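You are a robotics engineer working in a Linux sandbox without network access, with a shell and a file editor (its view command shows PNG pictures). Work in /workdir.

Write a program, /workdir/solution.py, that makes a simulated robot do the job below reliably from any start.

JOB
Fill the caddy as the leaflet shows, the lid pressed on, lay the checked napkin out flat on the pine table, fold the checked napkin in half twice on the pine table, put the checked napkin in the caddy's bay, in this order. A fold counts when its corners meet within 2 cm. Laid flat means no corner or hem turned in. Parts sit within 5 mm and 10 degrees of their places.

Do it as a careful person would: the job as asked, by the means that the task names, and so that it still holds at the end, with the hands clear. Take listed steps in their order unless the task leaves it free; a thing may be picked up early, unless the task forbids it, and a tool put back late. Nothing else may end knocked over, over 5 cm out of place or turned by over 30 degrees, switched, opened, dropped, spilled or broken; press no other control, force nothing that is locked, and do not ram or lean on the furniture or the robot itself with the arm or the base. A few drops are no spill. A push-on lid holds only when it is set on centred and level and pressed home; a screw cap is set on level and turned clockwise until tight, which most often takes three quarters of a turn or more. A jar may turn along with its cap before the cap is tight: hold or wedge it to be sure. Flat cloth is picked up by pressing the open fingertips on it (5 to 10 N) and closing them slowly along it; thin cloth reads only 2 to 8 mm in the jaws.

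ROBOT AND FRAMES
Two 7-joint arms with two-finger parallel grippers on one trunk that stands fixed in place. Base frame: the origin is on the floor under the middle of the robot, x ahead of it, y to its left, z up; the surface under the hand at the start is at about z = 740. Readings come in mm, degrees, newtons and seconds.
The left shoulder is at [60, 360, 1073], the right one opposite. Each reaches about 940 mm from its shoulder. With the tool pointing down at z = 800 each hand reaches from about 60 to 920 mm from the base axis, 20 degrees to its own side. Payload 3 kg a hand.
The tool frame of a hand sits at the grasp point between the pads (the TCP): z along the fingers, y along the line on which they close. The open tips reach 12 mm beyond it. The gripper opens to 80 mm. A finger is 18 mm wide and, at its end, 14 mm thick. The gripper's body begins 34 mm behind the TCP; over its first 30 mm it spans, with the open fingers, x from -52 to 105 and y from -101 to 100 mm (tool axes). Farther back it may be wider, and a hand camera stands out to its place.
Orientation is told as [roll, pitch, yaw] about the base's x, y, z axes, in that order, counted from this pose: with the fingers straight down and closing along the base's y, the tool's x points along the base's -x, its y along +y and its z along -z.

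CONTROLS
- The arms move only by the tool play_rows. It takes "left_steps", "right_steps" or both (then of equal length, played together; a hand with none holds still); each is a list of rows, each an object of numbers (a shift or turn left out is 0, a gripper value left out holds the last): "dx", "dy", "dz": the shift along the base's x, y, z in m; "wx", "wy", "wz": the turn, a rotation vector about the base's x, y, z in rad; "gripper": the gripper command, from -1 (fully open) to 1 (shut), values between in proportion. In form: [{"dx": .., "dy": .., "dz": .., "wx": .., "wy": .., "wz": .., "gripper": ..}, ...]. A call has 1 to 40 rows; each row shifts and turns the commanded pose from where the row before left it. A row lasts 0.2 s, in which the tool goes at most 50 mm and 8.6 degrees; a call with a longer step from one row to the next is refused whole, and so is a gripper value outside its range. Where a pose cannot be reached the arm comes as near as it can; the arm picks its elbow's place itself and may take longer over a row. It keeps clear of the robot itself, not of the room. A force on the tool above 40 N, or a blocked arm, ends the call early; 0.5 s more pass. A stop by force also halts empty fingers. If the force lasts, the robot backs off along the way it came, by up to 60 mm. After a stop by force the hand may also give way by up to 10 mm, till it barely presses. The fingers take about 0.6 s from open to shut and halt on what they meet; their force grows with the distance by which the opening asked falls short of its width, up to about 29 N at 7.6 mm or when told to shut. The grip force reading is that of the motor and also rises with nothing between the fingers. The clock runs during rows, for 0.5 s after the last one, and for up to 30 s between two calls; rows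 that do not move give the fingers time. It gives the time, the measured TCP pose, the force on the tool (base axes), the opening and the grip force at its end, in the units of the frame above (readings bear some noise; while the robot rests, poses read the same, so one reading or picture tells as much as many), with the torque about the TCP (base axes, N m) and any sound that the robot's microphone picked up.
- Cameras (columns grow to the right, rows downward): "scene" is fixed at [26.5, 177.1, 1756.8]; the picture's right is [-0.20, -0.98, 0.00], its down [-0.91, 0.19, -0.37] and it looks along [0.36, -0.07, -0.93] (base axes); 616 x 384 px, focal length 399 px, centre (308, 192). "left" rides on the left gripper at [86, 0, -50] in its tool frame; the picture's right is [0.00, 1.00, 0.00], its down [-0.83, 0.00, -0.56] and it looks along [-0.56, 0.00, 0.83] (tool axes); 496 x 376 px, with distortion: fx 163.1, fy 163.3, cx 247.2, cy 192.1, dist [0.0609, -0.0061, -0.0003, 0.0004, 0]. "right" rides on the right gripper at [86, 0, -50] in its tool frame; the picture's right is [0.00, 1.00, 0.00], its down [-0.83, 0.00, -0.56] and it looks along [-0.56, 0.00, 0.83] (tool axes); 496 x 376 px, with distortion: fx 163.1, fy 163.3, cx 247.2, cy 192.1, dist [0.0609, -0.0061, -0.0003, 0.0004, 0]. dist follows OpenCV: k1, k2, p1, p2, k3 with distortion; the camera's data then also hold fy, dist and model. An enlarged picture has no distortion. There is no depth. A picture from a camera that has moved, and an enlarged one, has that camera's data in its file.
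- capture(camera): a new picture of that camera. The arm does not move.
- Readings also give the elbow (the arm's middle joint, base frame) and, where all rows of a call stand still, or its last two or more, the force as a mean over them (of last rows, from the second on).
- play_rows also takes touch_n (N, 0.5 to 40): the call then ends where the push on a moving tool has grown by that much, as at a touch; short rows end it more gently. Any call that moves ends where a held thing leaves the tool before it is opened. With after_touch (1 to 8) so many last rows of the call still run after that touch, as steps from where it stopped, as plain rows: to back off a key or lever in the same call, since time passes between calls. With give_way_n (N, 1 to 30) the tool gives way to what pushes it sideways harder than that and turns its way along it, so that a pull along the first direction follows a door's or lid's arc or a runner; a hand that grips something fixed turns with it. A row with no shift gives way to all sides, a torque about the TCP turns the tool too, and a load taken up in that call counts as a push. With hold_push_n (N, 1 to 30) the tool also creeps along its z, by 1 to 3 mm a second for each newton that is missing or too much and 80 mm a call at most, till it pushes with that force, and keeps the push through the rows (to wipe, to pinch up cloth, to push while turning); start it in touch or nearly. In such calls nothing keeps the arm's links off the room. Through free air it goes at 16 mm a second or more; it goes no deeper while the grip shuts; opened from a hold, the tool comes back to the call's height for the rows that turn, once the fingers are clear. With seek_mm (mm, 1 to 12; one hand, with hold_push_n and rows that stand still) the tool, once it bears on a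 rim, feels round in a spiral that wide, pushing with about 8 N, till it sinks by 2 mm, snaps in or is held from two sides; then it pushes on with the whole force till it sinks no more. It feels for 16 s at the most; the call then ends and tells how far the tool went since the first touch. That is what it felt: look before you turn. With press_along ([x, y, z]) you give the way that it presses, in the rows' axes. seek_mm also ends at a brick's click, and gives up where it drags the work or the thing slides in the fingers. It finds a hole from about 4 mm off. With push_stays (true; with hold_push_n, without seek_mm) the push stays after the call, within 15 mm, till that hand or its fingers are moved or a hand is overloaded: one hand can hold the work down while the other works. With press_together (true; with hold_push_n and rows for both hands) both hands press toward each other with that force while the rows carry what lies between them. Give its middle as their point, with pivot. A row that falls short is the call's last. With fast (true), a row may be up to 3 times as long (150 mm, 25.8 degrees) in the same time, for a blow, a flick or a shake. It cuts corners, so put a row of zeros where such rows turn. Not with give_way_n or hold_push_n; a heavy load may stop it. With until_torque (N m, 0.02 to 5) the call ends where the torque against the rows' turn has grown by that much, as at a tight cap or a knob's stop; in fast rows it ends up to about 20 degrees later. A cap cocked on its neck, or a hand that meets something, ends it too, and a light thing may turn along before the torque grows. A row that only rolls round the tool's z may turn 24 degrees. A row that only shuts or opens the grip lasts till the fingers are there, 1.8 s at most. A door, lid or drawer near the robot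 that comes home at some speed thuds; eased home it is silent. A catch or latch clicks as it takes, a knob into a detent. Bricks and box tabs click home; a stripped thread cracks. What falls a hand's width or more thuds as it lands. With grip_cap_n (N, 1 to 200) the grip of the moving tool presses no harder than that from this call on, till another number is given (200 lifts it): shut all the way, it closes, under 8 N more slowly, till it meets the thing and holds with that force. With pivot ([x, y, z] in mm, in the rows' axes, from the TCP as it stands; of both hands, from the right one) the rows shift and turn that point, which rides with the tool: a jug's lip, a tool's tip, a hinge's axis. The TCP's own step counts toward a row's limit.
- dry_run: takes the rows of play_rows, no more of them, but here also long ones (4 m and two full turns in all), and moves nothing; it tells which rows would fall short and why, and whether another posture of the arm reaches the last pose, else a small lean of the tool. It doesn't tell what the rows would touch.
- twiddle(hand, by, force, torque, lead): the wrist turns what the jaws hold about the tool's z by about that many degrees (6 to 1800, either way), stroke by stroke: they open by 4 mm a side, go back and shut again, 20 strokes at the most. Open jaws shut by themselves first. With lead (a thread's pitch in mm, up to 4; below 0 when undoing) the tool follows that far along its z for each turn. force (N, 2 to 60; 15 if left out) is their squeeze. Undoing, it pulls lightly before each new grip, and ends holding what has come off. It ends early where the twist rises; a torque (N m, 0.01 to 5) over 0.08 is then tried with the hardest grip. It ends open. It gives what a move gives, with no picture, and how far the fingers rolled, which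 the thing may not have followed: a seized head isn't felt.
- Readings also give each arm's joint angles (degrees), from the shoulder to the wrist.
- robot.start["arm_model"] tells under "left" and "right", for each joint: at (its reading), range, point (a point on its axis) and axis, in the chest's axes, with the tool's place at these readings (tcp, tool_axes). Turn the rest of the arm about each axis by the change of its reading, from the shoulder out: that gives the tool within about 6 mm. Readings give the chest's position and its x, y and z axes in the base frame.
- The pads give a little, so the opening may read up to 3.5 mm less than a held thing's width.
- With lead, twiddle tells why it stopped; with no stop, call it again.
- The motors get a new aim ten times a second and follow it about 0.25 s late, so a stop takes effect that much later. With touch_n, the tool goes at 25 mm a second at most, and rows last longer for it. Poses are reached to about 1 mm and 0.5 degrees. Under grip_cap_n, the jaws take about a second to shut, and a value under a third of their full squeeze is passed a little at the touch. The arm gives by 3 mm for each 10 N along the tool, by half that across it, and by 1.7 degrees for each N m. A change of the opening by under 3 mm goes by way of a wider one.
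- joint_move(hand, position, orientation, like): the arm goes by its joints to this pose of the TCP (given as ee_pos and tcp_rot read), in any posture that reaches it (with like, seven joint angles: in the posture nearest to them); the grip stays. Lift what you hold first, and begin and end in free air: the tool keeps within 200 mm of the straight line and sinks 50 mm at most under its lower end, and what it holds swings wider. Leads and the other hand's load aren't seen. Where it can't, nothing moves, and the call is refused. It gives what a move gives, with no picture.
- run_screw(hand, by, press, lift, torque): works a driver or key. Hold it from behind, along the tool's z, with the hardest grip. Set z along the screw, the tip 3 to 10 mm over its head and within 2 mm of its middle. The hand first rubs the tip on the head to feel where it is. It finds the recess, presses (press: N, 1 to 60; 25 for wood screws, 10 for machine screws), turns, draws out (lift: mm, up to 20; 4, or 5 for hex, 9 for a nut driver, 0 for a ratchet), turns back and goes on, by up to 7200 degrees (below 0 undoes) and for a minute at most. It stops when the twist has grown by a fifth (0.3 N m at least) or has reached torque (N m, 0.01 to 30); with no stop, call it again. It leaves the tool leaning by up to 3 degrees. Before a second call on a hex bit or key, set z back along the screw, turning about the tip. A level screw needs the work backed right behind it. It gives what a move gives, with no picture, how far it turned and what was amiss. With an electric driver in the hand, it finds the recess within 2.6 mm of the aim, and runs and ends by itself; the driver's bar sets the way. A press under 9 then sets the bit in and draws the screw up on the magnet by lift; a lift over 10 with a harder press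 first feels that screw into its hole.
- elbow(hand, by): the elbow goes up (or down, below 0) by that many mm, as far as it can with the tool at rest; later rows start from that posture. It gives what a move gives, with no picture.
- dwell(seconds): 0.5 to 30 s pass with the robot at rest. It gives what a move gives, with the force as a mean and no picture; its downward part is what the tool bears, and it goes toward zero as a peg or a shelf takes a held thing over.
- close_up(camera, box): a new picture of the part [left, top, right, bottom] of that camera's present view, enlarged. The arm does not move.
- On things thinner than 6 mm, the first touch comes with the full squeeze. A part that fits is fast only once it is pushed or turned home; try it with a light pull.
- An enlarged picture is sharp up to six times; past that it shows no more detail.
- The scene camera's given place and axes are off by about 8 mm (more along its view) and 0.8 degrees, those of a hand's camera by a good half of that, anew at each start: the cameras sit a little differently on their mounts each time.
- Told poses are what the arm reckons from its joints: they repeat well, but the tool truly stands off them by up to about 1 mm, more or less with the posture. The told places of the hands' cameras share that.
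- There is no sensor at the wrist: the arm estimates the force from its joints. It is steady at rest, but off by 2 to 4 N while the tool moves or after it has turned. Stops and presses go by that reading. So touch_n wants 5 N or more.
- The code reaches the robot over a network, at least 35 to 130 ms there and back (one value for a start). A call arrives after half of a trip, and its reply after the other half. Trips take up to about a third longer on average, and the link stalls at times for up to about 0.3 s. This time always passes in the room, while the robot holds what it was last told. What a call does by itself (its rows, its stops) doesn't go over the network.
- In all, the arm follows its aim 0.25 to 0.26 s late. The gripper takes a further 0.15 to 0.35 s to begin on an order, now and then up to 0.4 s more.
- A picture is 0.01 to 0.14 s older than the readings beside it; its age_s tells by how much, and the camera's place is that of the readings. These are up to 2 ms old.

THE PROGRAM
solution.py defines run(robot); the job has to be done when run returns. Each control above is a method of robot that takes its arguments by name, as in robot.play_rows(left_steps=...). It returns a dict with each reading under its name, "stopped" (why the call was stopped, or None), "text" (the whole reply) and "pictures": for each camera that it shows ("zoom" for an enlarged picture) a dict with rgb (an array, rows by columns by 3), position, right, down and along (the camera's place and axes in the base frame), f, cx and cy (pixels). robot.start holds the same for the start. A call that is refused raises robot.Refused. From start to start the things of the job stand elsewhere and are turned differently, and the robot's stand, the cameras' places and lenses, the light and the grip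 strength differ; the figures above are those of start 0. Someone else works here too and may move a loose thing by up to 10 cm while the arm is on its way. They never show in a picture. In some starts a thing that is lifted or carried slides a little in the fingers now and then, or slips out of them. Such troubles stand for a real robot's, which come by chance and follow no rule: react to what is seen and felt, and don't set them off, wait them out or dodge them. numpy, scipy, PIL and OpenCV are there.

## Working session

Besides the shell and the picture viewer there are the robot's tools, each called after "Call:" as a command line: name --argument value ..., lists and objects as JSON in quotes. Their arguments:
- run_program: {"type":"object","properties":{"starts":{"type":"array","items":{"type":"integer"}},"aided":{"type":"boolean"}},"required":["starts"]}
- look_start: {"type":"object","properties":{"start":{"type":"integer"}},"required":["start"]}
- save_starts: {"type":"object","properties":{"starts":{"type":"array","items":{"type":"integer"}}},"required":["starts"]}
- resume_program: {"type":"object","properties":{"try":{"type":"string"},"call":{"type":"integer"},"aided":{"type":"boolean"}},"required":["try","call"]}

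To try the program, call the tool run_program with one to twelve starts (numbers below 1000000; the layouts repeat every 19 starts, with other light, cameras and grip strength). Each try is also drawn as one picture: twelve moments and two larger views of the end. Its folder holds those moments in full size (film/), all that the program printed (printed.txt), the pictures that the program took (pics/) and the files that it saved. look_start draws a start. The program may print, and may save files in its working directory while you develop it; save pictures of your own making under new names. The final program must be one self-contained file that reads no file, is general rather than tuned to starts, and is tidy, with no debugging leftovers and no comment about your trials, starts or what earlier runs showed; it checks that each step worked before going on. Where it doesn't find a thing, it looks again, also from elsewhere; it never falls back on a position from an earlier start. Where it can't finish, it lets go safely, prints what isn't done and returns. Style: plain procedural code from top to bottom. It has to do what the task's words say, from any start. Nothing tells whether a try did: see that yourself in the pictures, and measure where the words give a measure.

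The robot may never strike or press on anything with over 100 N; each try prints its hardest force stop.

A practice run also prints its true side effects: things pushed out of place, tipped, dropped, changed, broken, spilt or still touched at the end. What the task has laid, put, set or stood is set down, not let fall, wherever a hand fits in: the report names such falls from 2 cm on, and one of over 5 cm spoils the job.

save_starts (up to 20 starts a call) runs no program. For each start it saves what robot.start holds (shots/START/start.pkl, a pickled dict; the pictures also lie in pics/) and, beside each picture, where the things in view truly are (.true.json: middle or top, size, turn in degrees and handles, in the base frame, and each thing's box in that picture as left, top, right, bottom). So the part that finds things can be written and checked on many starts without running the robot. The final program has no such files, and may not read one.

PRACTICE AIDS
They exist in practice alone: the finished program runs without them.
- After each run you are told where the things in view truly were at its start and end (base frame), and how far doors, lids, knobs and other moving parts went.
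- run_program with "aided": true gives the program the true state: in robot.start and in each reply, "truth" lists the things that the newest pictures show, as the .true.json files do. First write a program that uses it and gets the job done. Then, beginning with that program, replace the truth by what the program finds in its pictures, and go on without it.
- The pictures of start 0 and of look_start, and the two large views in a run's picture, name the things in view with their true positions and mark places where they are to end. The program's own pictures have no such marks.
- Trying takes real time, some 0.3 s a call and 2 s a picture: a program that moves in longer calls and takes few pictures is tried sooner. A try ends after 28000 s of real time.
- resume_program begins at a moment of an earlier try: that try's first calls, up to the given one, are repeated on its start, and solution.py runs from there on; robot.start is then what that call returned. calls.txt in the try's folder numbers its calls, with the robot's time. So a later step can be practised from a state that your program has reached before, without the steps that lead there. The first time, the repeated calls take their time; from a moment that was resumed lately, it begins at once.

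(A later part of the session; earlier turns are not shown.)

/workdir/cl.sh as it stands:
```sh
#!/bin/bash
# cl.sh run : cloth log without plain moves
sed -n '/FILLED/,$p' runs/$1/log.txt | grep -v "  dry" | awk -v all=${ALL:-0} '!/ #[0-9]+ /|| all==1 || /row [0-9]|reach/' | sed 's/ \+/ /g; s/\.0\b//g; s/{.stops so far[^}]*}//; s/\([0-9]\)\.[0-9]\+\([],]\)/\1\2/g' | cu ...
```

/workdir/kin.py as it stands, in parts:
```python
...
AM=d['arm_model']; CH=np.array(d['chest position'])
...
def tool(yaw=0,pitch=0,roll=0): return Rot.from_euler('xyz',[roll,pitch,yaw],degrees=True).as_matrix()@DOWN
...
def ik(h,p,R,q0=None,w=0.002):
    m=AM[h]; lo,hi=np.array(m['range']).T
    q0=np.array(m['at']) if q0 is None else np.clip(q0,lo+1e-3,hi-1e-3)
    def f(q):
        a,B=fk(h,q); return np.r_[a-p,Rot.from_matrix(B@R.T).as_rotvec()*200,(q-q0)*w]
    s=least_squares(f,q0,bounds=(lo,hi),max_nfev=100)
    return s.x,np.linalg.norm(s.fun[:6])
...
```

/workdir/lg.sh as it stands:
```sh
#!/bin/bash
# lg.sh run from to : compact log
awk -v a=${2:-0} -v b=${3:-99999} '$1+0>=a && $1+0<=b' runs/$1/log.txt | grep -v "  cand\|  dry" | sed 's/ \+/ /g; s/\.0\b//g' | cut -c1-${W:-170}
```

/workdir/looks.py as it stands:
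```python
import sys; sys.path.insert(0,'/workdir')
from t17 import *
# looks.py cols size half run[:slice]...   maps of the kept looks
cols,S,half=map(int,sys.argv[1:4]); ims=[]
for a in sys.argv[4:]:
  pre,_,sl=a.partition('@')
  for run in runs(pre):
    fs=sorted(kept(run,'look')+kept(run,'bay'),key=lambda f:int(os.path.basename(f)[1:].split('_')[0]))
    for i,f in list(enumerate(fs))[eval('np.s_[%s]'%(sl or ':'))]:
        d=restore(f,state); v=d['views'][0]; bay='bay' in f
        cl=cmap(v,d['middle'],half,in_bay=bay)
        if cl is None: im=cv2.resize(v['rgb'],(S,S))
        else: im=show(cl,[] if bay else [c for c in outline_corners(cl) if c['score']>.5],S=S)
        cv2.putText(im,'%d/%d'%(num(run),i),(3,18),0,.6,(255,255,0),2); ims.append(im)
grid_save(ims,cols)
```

View /workdir/v/a.png

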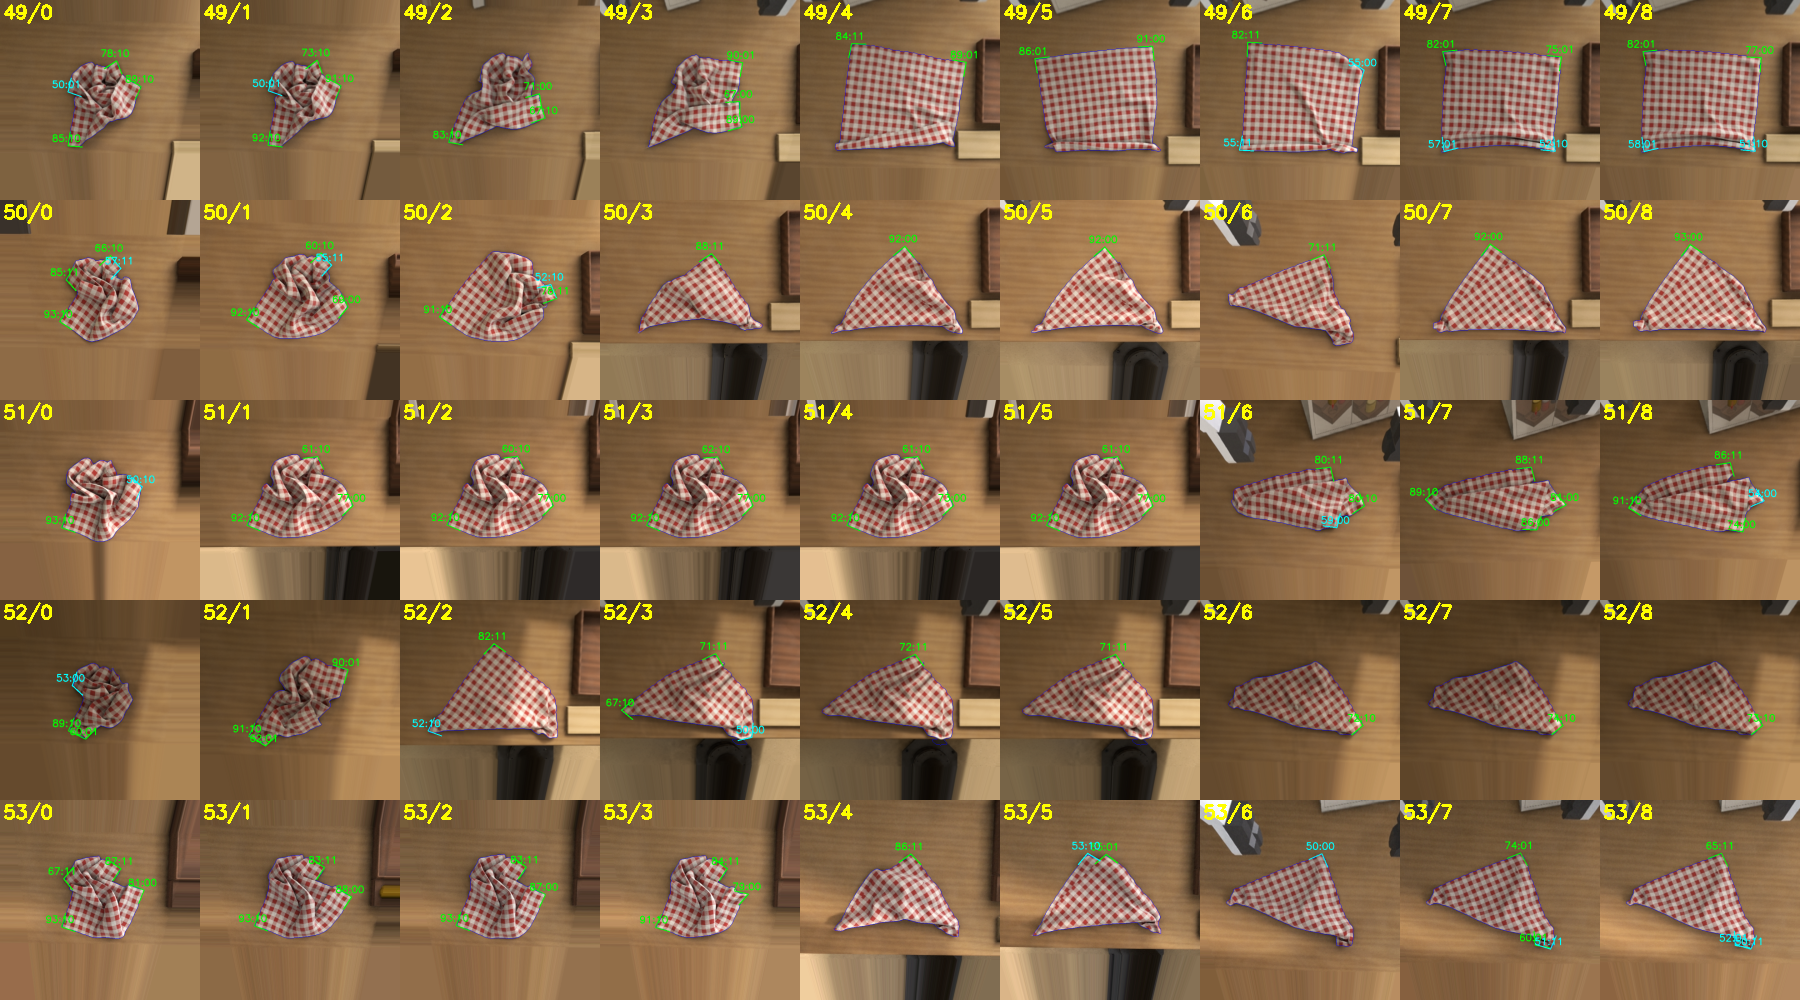

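```bash
cd /workdir; W=200 ./lg.sh 019_start53 246 260 | sed 's/{.*//'; echo; W=200 ./lg.sh 019_start38 219 238| sed 's/{.*//'; echo;  W=200 ./lg.sh 019_start51 290 312| sed 's/{.*//'; echo; grep -h "passed its limit" runs/019*/log.txt | sed 's/ \+/ /g; s/: force.*//' | cut -c1-150 | sed 's/\.[0-9]//g' | head -40
```

```text
 247.8 #189 R[480.8,116.1,820.8][-0.1,0.1,109.7] F[1,1.2,0.2] g80 j-76,-65,113 
 247.8 still right [1,1,1]
 247.8 hover right [1.15,1.42] 0.93
 251.1 #192 L[397.8,354.9,761.9][0.1,0.1,-65] F[1.3,0,-4] g42.1 j0,16,0 R[475.2,130.6,761.4][0,0.3,112] F[3.1,0.3,1.3] g42.1 j-78,-70,119 
 252.3 #193 L[397.7,355.1,753.5][0.1,0,-65] F[-1.9,-0.2,6.9] g42.1 j0,18,0 R[476.9,131.5,753.7][-0.1,0.1,112] F[0.9,-0.7,4.6] g42.1 j-79,-71,120 
 253.7 #194 L[398.6,355.4,753.9][0,0,-65.1] F[0.9,0.1,-1.7] g35.9 j0,18,0 R[477.1,131.2,753.8][-0.1,-0.1,112] F[1.3,-0.2,1.1] g36.3 j-79,-71,120 row 1 (left hand): force passed its limit at 40 N (the 
 258.3 #195 L[398.9,355.1,753.8][0.2,-0.3,-65.1] F[-0.3,-0.4,-0.6] g0 j0,18,0 R[477.5,131.8,754][-0.1,-0.2,112] F[0.8,0.4,1.3] g2 j-79,-71,120 
 259.4 #196 L[398.6,355.4,768.3][0.2,-0.3,-65] F[0.6,-0.8,-4.4] g0 j-1,14,1 R[476.9,131.3,767.5][-0.1,-0.2,112] F[2,-0.9,-1] g2 j-79,-69,119 
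 259.4 pinch [0, 2]

 221.6 #158 L[344.1,450.9,762.2][-0.1,0.1,-59] F[-1.3,1.3,1.2] g42 j-16,15,7 R[474.4,249.1,762.2][0,0.1,119.7] F[0,-3.5,-1.6] g42 j59,58,-4 
 222.8 #159 L[344.5,450,754.1][0.2,-0.1,-59.2] F[3,1.6,3.9] g42 j-20,17,11 R[475.1,250,753.1][-0.2,0.1,119.7] F[0.6,-3.6,2] g42 j59,59,-4 
 223.5 #160 L[345.3,449.7,753.6][0,-0.2,-59.1] F[-0.7,0.9,9.6] g32.1 j-20,17,11 R[474.5,251,753][-0.4,-0.1,119.7] F[-0.3,-3.2,0.3] g31.8 j59,59,-4 row 1 (left hand): force passed its limit at 40 N (th
 236.7 #161 L[345.2,450.2,753.5][0.2,-0.3,-59.3] F[-2.4,-0.3,23.2] g0 j-21,17,11 R[474,250.2,753.4][-0.5,0,119.6] F[-0.2,-2.7,0] g1.8 j59,59,-4 
 237.7 #162 L[345.4,449.8,768.2][0.1,-0.3,-59.2] F[-0.1,1.5,0.2] g0 j-16,13,7 R[474.4,250.5,767.9][-0.5,0,119.6] F[-0.2,-2.7,-0.7] g1.8 j59,57,-4 
 237.7 pinch [0, 1.8]

 290.1 #197 L[419,384.9,1038.9][0.2,15.2,0.1] F[1.2,0.9,0.4] g80.1 j41,-29,-41 
 290.1 TRUE look [[442,425,741],[490,357,759],[369,284,741],[308,551,741]] 0.41 792
 290.1 corners 306,553>-67:94/10 361,256>80:70/00 498,356>152:64/10
 290.1 QUAD flat [[268,345],[289,561],[528,449],[395,245]] [218,264,244,161] [21,21,29,26] 28.8 0.44
 290.1 pair 1 False [306.74,553.18] [361.87,256.43]
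 294.9 #203 L[305.8,553,820.1][-0.3,-0.3,-67.9] F[0.9,-2,-0.4] g80.1 j43,-10,-94 
 294.9 still left [1,1,1]
 294.9 hover left [-0.56,0.89] 0.94
 300 #206 R[361,256.7,820][0.2,0,80.8] F[-0.4,-3.6,0.3] g80.1 j47,44,19 
 300 still right [6.4,13.42,15.52]
 302.1 #208 L[306.3,552.8,820][-0.3,-0.3,-67.9] F[1.3,-0.7,-0.2] g23.7 j43,-10,-94 R[361.5,256.4,819.8][0.2,-0.1,80.8] F[-2,-2.5,-1.1] g23.7 j47,44,19 
 303.1 #209 L[306.4,553.7,850][-0.3,-0.2,-67.9] F[2.6,-1.6,-0.9] g23.7 j22,-21,-74 R[361.8,255.9,849.4][0.2,0,80.8] F[-0.5,-2.3,-0.7] g23.7 j46,41,20 
 307.9 #210 R[399,-539.5,1050.1][0,0.3,-10.1] F[-1,2.4,-0.4] g80.1 j-9,-28,-17 
 310.4 #211 L[413.2,405,1038.9][0.1,15.1,0.1] F[0.2,-0.1,-0.6] g79.8 j24,-25,-28 
 310.4 TRUE look [[442,425,741],[490,357,759],[369,284,741],[308,551,741]] 0.41 792
 310.4 corners 306,552>-67:94/10 360,255>78:67/00 498,354>152:61/10
 310.4 QUAD flat [[267,345],[289,562],[528,448],[394,245]] [218,265,243,161] [21,21,28,25] 28.45 0.44
 310.4 pair 1 False [306.31,552.97] [360.3,255.86]

 223 #160 L[345,449,753][0,-0,-59] F[-0,0,9] g32 j-20,17,11 R[474,251,753][-0,-0,119] F[-0,-3,0] g31 j59,59,
 255 #175 L[344,447,754][0,5,17] F[-0,2,-1] g0 j-8,15,-3 row 3 (left hand)
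 276 #194 L[332,534,752][0,0,-59] F[-1,1,1] g35 j-14,19,-3 R[396,252,752][-0,-0,79] F[0,-1,-0] g36 j62,52,0 
 329 #216 L[341,474,753][0,0,-87] F[0,1,1] g3 j40,27,-42 R[350,182,753][-0,-0,90] F[-0,-1,1] g3 j69,41,-7 ro
 406 #268 L[590,128,781][-1,-0,3] F[1,-0,5] g42 j83,62,-62 row 4 (left hand)
 409 #313 L[414,419,754][-0,0,9] F[-2,1,-1] g34 j61,38,-53 row 1 (left hand)
 203 #160 L[321,218,755][-0,5,-28] F[-1,-0,-0] g0 j51,16,-12 row 3 (left hand)
 313 #234 L[651,420,752][0,0,46] F[-1,1,5] g5 j37,52,-43 R[656,113,754][-0,0,138] F[1,-0,-0] g6 j28,65,14 ro
 409 #290 L[376,368,752][0,-0,-47] F[1,1,1] g42 j78,40,-56 R[388,98,754][-0,0,39] F[-0,-0,1] g42 j37,36,14 r
 460 #313 L[374,367,752][0,0,-49] F[2,0,2] g36 j77,38,-55 R[375,94,754][-0,-0,37] F[0,0,-0] g36 j34,36,18 ro
 510 #335 L[369,365,752][0,0,-51] F[-1,0,0] g18 j75,36,-53 R[373,92,754][-0,0,36] F[0,1,0] g17 j29,37,22 row
 548 #357 L[370,362,753][-0,-0,-48] F[0,-0,0] g24 j77,37,-54 R[373,91,754][-0,-0,36] F[1,0,0] g23 j24,38,27 
 589 #377 L[371,367,752][0,0,-50] F[1,0,2] g41 j76,37,-54 R[373,92,754][-0,0,38] F[1,1,1] g42 j19,41,32 row 
 638 #399 L[369,369,752][0,0,-51] F[1,-1,1] g14 j76,37,-54 R[370,97,754][-0,-0,38] F[0,1,0] g20 j16,43,35 ro
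 639 #400 L[369,369,753][0,-0,-51] F[1,-2,3] g17 j76,37,-54 R[370,97,754][-0,-0,38] F[1,1,1] g10 j16,43,35 r
 676 #422 L[365,368,752][0,-0,-47] F[2,-1,2] g41 j76,37,-54 R[366,91,754][-0,-0,40] F[3,0,-0] g42 j14,43,37 
 720 #444 L[375,372,753][0,-0,-49] F[1,-0,1] g38 j73,36,-53 R[374,92,754][-0,-0,35] F[1,2,3] g32 j12,45,39 r
 224 #162 L[461,401,753][-0,0,-62] F[1,3,2] g41 j30,26,-25 R[463,110,752][-0,0,65] F[3,0,-2] g41 j15,50,35 r
 338 #227 L[642,377,751][0,0,46] F[-0,2,2] g30 j56,66,-60 R[646,71,754][0,-0,133] F[3,-0,0] g27 j20,59,20 ro
 545 #327 L[620,370,753][0,-0,31] F[2,-5,-2] g11 j40,45,-39 R[595,72,753][-0,0,130] F[3,-0,-1] g12 j37,50,1 
 321 #221 L[618,3,780][-2,-0,0] F[-2,1,7] g46 j83,72,-64 row 4 (left hand)
 330 #229 L[619,2,781][-1,0,0] F[-2,3,6] g41 j83,72,-64 row 4 (left hand)
 219 #164 row 1 (left hand)
 247 #193 L[384,420,752][0,-0,-55] F[-0,0,0] g36 j18,21,-14 R[494,191,754][-1,0,149] F[-3,-6,5] g35 j37,54,1
 276 #213 L[384,398,752][0,0,-44] F[-0,0,6] g19 j27,21,-18 R[431,175,753][0,-0,50] F[-1,-3,1] g24 j37,47,18 
 365 #258 L[610,414,752][-0,0,53] F[-1,1,-1] g21 j48,55,-52 R[644,105,753][-0,-0,139] F[1,-4,6] g13 j34,61,6
 472 #321 L[625,382,752][0,0,55] F[2,-2,2] g29 j38,46,-38 R[610,73,753][-0,0,123] F[0,-4,4] g25 j48,53,-11 r
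 294 #213 L[396,485,752][0,0,-46] F[1,0,-0] g26 j15,23,-22 R[402,183,752][-0,-0,74] F[1,0,1] g30 j71,45,-14 
 337 #237 L[392,487,754][-0,-0,20] F[-6,0,0] g34 j54,42,-57 row 1 (left hand)
 284 #194 L[316,471,755][0,10,24] F[-0,0,4] g0 j20,18,-29 row 3 (left hand)
 286 #195 L[319,535,755][-0,10,24] F[0,0,1] g0 j12,21,-34 row 5 (left hand)
 580 #392 L[513,630,752][0,0,84] F[1,0,-0] g17 j108,-40,-144 R[416,325,753][0,-0,54] F[-0,0,0] g18 j57,68,8 
 253 #194 L[398,355,753][0,0,-65] F[0,0,-1] g35 j0,18,0 R[477,131,753][-0,-0,112] F[1,-0,1] g36 j-79,-71,120
 284 #214 L[397,359,752][0,0,-65] F[0,0,-4] g36 j0,18,0 R[546,189,753][-0,-0,99] F[1,-0,2] g36 j-95,-77,122 
 334 #236 L[380,458,752][0,0,-65] F[0,-0,-1] g36 j-40,20,9 R[369,153,753][-0,-0,44] F[0,0,0] g35 j-65,-66,12
 593 #373 L[353,480,752][0,0,-65] F[0,-1,-2] g20 j-136,-30,134 R[359,150,753][-0,0,60] F[0,-0,1] g14 j-83,-4
```

```bash
cd /workdir; for r in 002_start6 003_start6 004_start6 005_start6 006_start6 007_start1 008_start1 009_start1; do echo $r $(grep -c hold_push runs/$r/solution.py) stops: $(cat runs/${r%%_*}_*/log.txt 2>/dev/null | grep -c "passed its limit"); done; grep -n -B8 -A12 "hold_push" runs/003_start6/solution.py | head -60; grep -h -A1 -B1 "pinch" runs/003_start6/printed.txt | head -30 | cut -c1-200
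```

```text
002_start6 0 stops: 0
003_start6 1 stops: 0
004_start6 1 stops: 0
005_start6 1 stops: 0
006_start6 1 stops: 0
007_start1 1 stops: 0
008_start1 1 stops: 1
009_start1 1 stops: 0
99-    p = c + u * 28
100-    yaw = np.degrees(np.arctan2(u[1], u[0]))
101-    print('yaw', yaw)
102-    R = tool(yaw)
103-    move('left', [p[0], p[1], 800], R, 30); rep('above')
104-    call('capture', camera='left')
105-    move('left', [p[0], p[1], 760], R); rep('near')
106-    move('left', [p[0], p[1], 745], R, touch_n=5, step=3); rep('touch')
107:    r = call('play_rows', left_steps=[row()] * 3 + [row(g=g) for g in np.linspace(27, 0, 10)] + [row()] * 3, hold_push_n=7); rep('shut'); print(r['text'])
108-    call('close_up', camera='left', box=[180, 200, 320, 306])
109-    move('left', pos('left') + [0, 0, 60], step=20); rep('lift')
110-    call('close_up', camera='left', box=[120, 150, 380, 346])
111-    move('left', [mid[0] - 30, mid[1], 1000], step=30); rep('lift')
112-    call('capture', camera='scene')
113-    move('left', [mid[0] - 30, mid[1], 1280], tool(0), step=30); rep('lift')
114-    move('right', [mid[0] - 30, mid[1] - 380, 1000], tool(90, -56)); rep('look', 'right')
115-    call('capture', camera='right'); rep('hang')
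116-    call('capture', camera='left')
117-    call('capture', camera='scene')
```

```bash
cd /workdir; W=170 ./lg.sh 019_start39 60 200 | sed 's/{.*//' | grep -v "^[0-9. ]*#[0-9]* [LR][^ ]* F[^ ]* g[0-9.]* j[^ ]* *$" | head -40
```

```text
 72.3 inspect salt [360.49,-170.02,752.15] [0,0,1] 0.85
 72.3 is salt [0.85,0.36,0.36]
 72.3 hold right 2.23 [0,0,-1]
 75.8 still 0.88
 75.8 final salt [360.46,-170.05,752.13] [0,0,1] 0.84
 81.2 hold right 0.09 [0.01,0,-1]
 84.8 confirm [1.61,-0.02,-0.04] 0.54
 84.8 grip salt 0.77 0.76 [0.53,-0.03,-1.04] [0.03,0,0]
 88.6 #60 R[625.5,-251.7,795.9][0.4,-0.7,9.9] F[-0.4,0.6,0.6] g31.7 j5,30,5 row 1 (right hand): force changed by as much as was asked 
 88.6 lowered salt [0.27,-0.24,0.23]
 91.3 is salt [0.9,0.41,0.41]
 98.2 inspect pepper [314.38,-112.6,740.67] [0,0,1] 0.9
 98.2 is pepper [0.39,0.91,0.39]
 98.2 hold right 0.42 [0,0,-1]
 101.5 still 0.9
 101.5 final pepper [314.28,-112.57,740.66] [0,0,1] 0.9
 107 hold right 0.19 [0,0,-1]
 109.1 #75 R[313.9,-112.5,872.1][-0.3,0.1,40.3] F[-0.1,-1.2,-1.5] g0 j28,-8,17 row 5 (right hand): the held thing left the tool 
 114.2 survey lid [403.72,-338.74,741.37] [0,0,1]
 114.2 survey pot [318.26,-281.79,747.84] [-0.2,-0.28,0.94]
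 114.2 survey chili [321.75,57.69,739.59] [0,0,1]
 126.5 inspect pepper [644.55,-241.01,747.92] [-0.32,-0.19,0.93] 0.48
 126.5 is pepper [0.36,0.5,0.26]
 126.5 hold right 9.77 [0.32,0.19,-0.93]
 129.6 still 0.26
 132.2 confirm [0.45,0.12,-0.07] 0.96
 144.9 survey lid [403.48,-338.59,742.16] [0,0,1]
 144.9 survey pot [318.26,-281.38,748.21] [-0.2,-0.28,0.94]
 144.9 survey chili [321.7,57.41,740.61] [0,0,1]
 163.1 inspect pepper [644.99,-241.37,750.29] [-0.36,-0.2,0.91] 0.41
 163.1 is pepper [0.31,0.44,0.23]
 165.9 confirm [-0.3,0.06,0.04] 0.94
 176.2 survey lid [403.81,-338.48,742.25] [0,0,1]
 176.2 survey pot [318.35,-281.38,748.37] [-0.2,-0.3,0.93]
 176.2 survey chili [321.89,57.47,740.96] [0,0,1]
 198.6 inspect pepper [623.35,-251.66,747.47] [0,0,1] 0.4
 198.6 is pepper [0.75,0.41,0.34]
```

```bash
cd /workdir; ALL=1 W=150 ./cl.sh 019_start42 | sed -n '/QUAD flat.*0.99/,$p' | grep "TRUE\|QUAD\|pinch"; for s in 38 47; do ./cl.sh 019_start$s | grep -A1 -B1 "QUAD fold1\|FLAT" | grep TRUE; done; python3 looks.py 3 480 130 019_start42@3:
```

```text
 300.4 QUAD flat [[361,110],[353,431],[672,444],[674,120]] [321,319,324,313] [2,0,6,0] 6.13 0.99
 326.8 pinch [1, 1]
 342.2 TRUE look [[667,440,741],[664,122,741],[684,130,743],[672,442,747]] 0.49 754
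 342.2 QUAD fold1 [[515,115],[510,444],[667,447],[681,124]] [330,158,323,166] [1,1,2,2] 6.18 0.52
 353 pinch [3]
 362.9 TRUE look [[668,427,741],[648,445,760],[672,449,751],[673,431,741]] 0.24 773
 382.2 TRUE look [[651,445,741],[609,485,756],[650,474,748],[656,448,741]] 0.28 765
 382.2 QUAD fold2 [[485,305],[480,480],[657,480],[649,314]] [175,177,166,164] [3,5,7,4] 6.83 0.28
 392 pinch [9]
 403.5 TRUE bay [[636,-15,747],[601,21,754],[633,13,754],[640,-12,748]] 0.27 769
 347.3 TRUE look [[642,498,741],[645,177,741],[668,179,749],[651,501,742]] 0.51 754
 284.4 TRUE look [[680,351,741],[680,27,741],[700,33,751],[692,348,746]] 0.51 754
```

View /workdir/v/a.png

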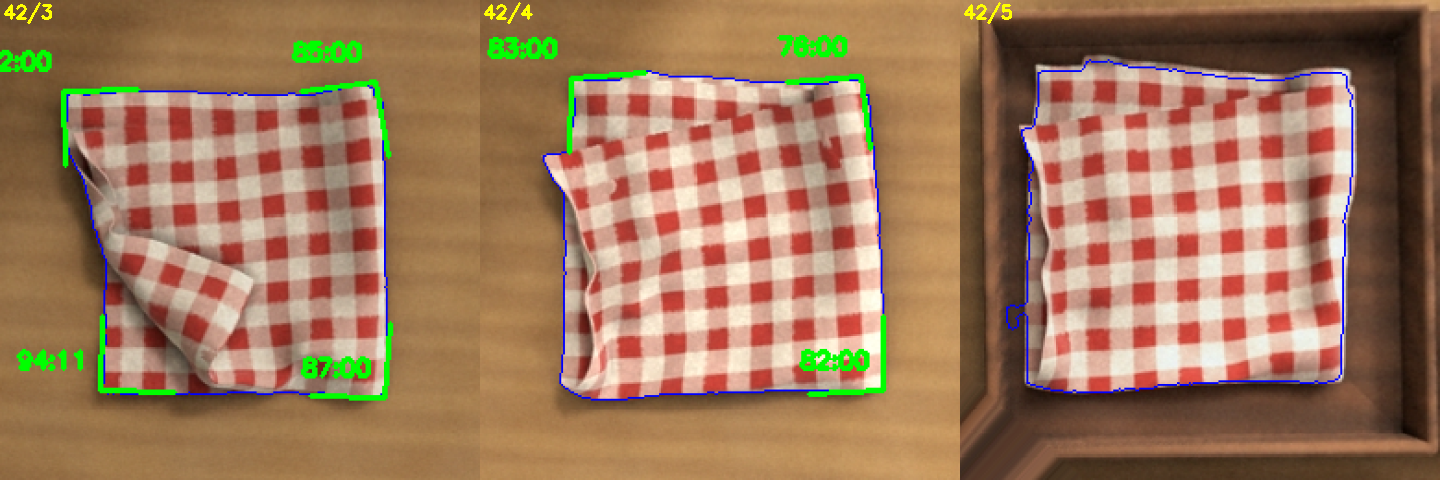

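```bash
cd /workdir; cat > /tmp/a.py <<'E'
import sys; sys.path.insert(0,'/workdir')
from kin import *
np.set_printoptions(precision=0,suppress=True)
for h,sy in (('left',360),('right',-360)):
    print(h,AM[h]['range'],np.round(np.array(AM[h]['axis'])[[0,2,4,6],2],1))
    for r,z in ((400,1080),(560,1080),(560,960),(320,860),(450,860),(700,800)):
        q,e=ik(h,np.array([60+r,sy,z]),tool(0),np.array([0,20,0,110,0,60,0.])); print(r,z,q,round(e,1))
    q,e=ik(h,np.array([560,sy,900]),tool(60),np.array([0,20,0,110,0,60,50. if h=='left' else -50])); print('yaw60',q,round(e,1))
E
python3 /tmp/a.py; for s in 38 42 47; do grep "TRUE look" runs/019_start$s/log.txt | grep "0\.9" | head -1; grep -A3 " FLAT" runs/019_start$s/log.txt | head -0; grep " pinch" runs/019_start$s/log.txt | tr '\n' ' '; echo; done
```

```text
left [[-164.0, 164.0], [-99.0, 99.0], [-164.0, 164.0], [6.0, 174.0], [-164.0, 164.0], [-33.0, 179.0], [-209.0, 119.0]] [-1. -1.  0.  1.]
400 1080 [  0. -26.   0. 144.   0.  62.   0.] 0.0
560 1080 [  0.   2.   0. 115.   0.  63.   0.] 0.0
560 960 [  0.  10.   0. 123.   0.  47.   0.] 0.0
320 860 [  0. -11.   0. 171.   0.  20.   0.] 0.0
450 860 [  0.   7.   0. 147.   0.  26.   0.] 0.0
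700 800 [ 0. 47.  0. 89.  0. 44.  0.] 0.0
yaw60 [  1.   8.  -1. 137.   0.  35.  60.] 0.0
right [[-164.0, 164.0], [-99.0, 99.0], [-164.0, 164.0], [6.0, 174.0], [-164.0, 164.0], [-33.0, 179.0], [-209.0, 119.0]] [ 1.  1. -0. -1.]
400 1080 [ -0. -26.  -0. 144.  -0.  62.  -0.] 0.0
560 1080 [ -0.   2.  -0. 115.  -0.  63.  -0.] 0.0
560 960 [ -0.  10.  -0. 123.  -0.  47.  -0.] 0.0
320 860 [ -0. -11.  -0. 171.  -0.  20.  -0.] 0.0
450 860 [ -0.   7.  -0. 147.  -0.  26.  -0.] 0.0
700 800 [-0. 47. -0. 89. -0. 44. -0.] 0.0
yaw60 [ -1.   8.   1. 137.  -0.  35. -60.] 0.0
 305.0 TRUE look [[653,496,741],[652,175,741],[337,170,754],[333,488,746]] 0.94 755.0
 237.7 pinch [0.0, 1.8]  281.9 pinch [1.5, 2.1]  331.6 pinch [1.5, 1.8]  357.9 pinch [2.1]  374.6 pinch [2.1]  391.6 pinch [1.8] 
 300.4 TRUE look [[669,443,741],[677,122,741],[359,117,754],[351,429,748]] 0.96 754.0
 278.4 pinch [1.8, 1.8]  326.8 pinch [1.8, 1.8]  353.0 pinch [3.6]  392.0 pinch [9.9] 
 253.4 TRUE look [[694,351,741],[678,28,741],[364,44,743],[375,355,741]] 0.97 753.0
 225.8 pinch [1.4, 1.8]  269.7 pinch [1.4, 1.8]  295.0 pinch [1.8]  310.1 pinch [2.5] 
```

```bash
cd /workdir; ls; wc -l f/*; cat f/10_base.py f/20_motion.py
```

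```text
b.sh
cl.sh
cnt
dev.py
ed.py
f
ids.py
kin.py
lg.sh
looks.py
m.py
mk.sh
mm.py
pics
rs.py
runs
sheet.py
shots
solution.py
src
start0
t1.py
t10.py
t11.py
t12.py
t13.py
t14.py
t15.py
t16.py
t17.py
t18.py
t19.py
t2.py
t3.py
t4.py
t5.py
t6.py
t7.py
t8.py
t9.py
util.py
v
x1.py
x2.py
x3.py
x4.py
   20 f/05_debug.py
   49 f/10_base.py
  131 f/20_motion.py
  115 f/30_cam.py
   97 f/40_caddy_vis.py
  169 f/50_parts_vis.py
  374 f/60_fill.py
  127 f/70_cloth_vis.py
  298 f/80_napkin.py
    6 f/85_begin.py
   10 f/90_main.py
 1396 total
"""Fill the supper caddy, then spread the checked napkin, fold it twice and lay it in the caddy's bay."""
import cv2
import numpy as np
from scipy.optimize import least_squares
from scipy.spatial.transform import Rotation

# Lengths are in mm and angles in degrees, in the base frame.
TABLE = 740.0
UP = np.array([0.0, 0.0, 1.0])
FINGERS_DOWN = np.diag([-1.0, 1.0, -1.0])
CAMERA_ON_TOOL = np.array([86.0, 0.0, -50.0])
SHOULDER = {'left': np.array([60.0, 360.0]), 'right': np.array([60.0, -360.0])}
HANDS = ('left', 'right')

# What the program has learnt so far: the last reading, the cameras' mounts, the caddy's place and so on.
state = {}


# ---------------------------------------------------------------- geometry

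def unit(v):
    return np.asarray(v, float) / np.linalg.norm(v)


def heading(v):
    return float(np.degrees(np.arctan2(v[1], v[0])))


def toward(angle):
    return np.array([np.cos(np.radians(angle)), np.sin(np.radians(angle))])


def wrap(angle, period=360.0):
    return (angle + period / 2) % period - period / 2


def at_height(points, z):
    points = np.asarray(points, float)[..., :2]
    return np.concatenate([points, np.broadcast_to(z, points.shape[:-1])[..., None]], -1)


def turn(axis, angle):
    return Rotation.from_rotvec(unit(axis) * np.radians(angle)).as_matrix()


def tool(yaw=0.0, pitch=0.0, roll=0.0):
    return Rotation.from_euler('xyz', [roll, pitch, yaw], degrees=True).as_matrix() @ FINGERS_DOWN


# ---------------------------------------------------------------- moving

class GiveUp(Exception):
    """A step of the job cannot be finished."""


def call(control, **arguments):
    reply = getattr(state['robot'], control)(**arguments)
    if 'left_ee_pos' in reply:
        state['reading'] = reply
    note(control, reply)  #D
    return reply


def position(hand):
    return np.array(state['reading'][hand + '_ee_pos'], float)


def orientation(hand):
    return tool(*state['reading'][hand + '_tcp_rot'][::-1])


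def opening(hand):
    return state['reading'][hand + '_finger_gap']


def bearing(hand, point):
    """The direction from the hand's shoulder to a point: the yaw at which its wrist is at ease there."""
    return heading(np.asarray(point)[:2] - SHOULDER[hand])


def row(shift=(0, 0, 0), spin=(0, 0, 0), gap=None):
    values = dict(zip(('dx', 'dy', 'dz', 'wx', 'wy', 'wz'), map(float, [*np.divide(shift, 1000), *spin])))
    return values if gap is None else dict(values, gripper=float(np.clip(1 - gap / 40, -1, 1)))


def rows_through(legs, step, spin):
    """Rows for each hand. A leg maps hands to (place, orientation, gap); what is left out or None stays."""
    hands = sorted({hand for leg in legs for hand in leg})
    poses = {hand: (position(hand), orientation(hand)) for hand in hands}
    rows = {hand: [] for hand in hands}
    for leg in legs:
        changes = {}
        for hand in hands:
            place, turned, gap = (*leg.get(hand, ()), None, None, None)[:3]
            place = poses[hand][0] if place is None else np.asarray(place, float)
            turned = poses[hand][1] if turned is None else turned
            changes[hand] = (place - poses[hand][0], Rotation.from_matrix(turned @ poses[hand][1].T).as_rotvec(), gap)
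            poses[hand] = (place, turned)
        count = max(max(np.linalg.norm(shift) / step, np.degrees(np.linalg.norm(twist)) / spin)
                    for shift, twist, _ in changes.values())
        count = max(1, int(np.ceil(count)))
        for hand, (shift, twist, gap) in changes.items():
            rows[hand] += [row(shift / count, twist / count, gap)] * count
    return rows, poses


def go(legs, step=45.0, spin=8.4, **options):
    """Move through the legs; tells whether the hands arrived."""
    rows, poses = rows_through(legs, step, spin)
    for first in range(0, max(map(len, rows.values())), 40):
        if call('play_rows', **{hand + '_steps': rows[hand][first:first + 40] for hand in rows}, **options)['stopped']:
            return False
    return all(np.linalg.norm(position(hand) - place) < 8 and np.trace(turned @ orientation(hand).T) > 2.99
               for hand, (place, turned) in poses.items())


def move(hand, place=None, turned=None, gap=None, **options):
    return go([{hand: (place, turned, gap)}], **options)


def in_reach(legs):
    """Whether a dry run gets through these legs."""
    rows, _ = rows_through(legs, 400.0, 60.0)
    try:
        reply = call('dry_run', **{hand + '_steps': steps for hand, steps in rows.items()})
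    except state['robot'].Refused:
        return False
    return not any('fall short' in key for key in reply)


def reach_strain(hand, place, turned):
    """How far the wrist would be from where the arm holds it with ease; 0 well within reach."""
    wrist = place - 210 * turned[:, 2]
    stretch = np.linalg.norm(wrist - at_height(SHOULDER[hand], 1073.0))
    roll = wrap(heading(turned[:, 1]) - 90 - bearing(hand, wrist) - 45)
    other = np.linalg.norm(wrist[:2] - SHOULDER[hand] * [1, -1])
    return max(0, 330 - stretch, stretch - 770, 250 - other) + 3 * max(0, abs(roll) - 135)


def way_to(hand, place, turned, gap=None, clear=TABLE + 110):
    """Legs to a pose: up to a clear height, across with the wrist turning the way that it can, and down."""
    here, now = position(hand), orientation(hand)
    legs = [{hand: (at_height(here, clear),)}] if here[2] < clear - 5 else []
    start, end = at_height(here, max(here[2], clear)), at_height(place, max(place[2], clear))
    rolls = [wrap(heading(axes[:, 1]) - 90 - bearing(hand, point) - 45) + bearing(hand, point) + 45
             for point, axes in ((here, now), (place, turned))]
    if abs(rolls[1] - rolls[0]) > 120:
        legs.append({hand: ((start + end) / 2, tool(np.mean(rolls)))})
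    legs.append({hand: (end, turned, gap)})
    return legs + ([{hand: (place,)}] if end[2] > place[2] else [])


def set_gap(hands, gap):
    call('play_rows', **{hand + '_steps': [row(gap=gap), row()] for hand in hands})


def travel(hand, place, turned, gap=None, clear=TABLE + 110):
    """Bring the hand to a pose in free air, by its joints where the straight way fails; tells whether it is there."""
    if go(way_to(hand, place, turned, gap, clear)):
        return True
    move(hand, at_height(position(hand), max(position(hand)[2], clear + 100)))
    try:
        call('joint_move', hand=hand, position=list(at_height(place, max(place[2], clear + 100))),
             orientation=list(Rotation.from_matrix(turned @ FINGERS_DOWN).as_euler('xyz', degrees=True)))
    except state['robot'].Refused:
        return False
    return move(hand, place, turned, gap)


def park(hand):
    side = 1 if hand == 'left' else -1
    place = np.array([400.0, 540.0 * side, 1050.0])
    if np.linalg.norm(position(hand) - place) > 20:
        travel(hand, place, tool(10 * side), 80, clear=TABLE + 160)


def make_room_for(hand):
    park('left' if hand == 'right' else 'right')
```

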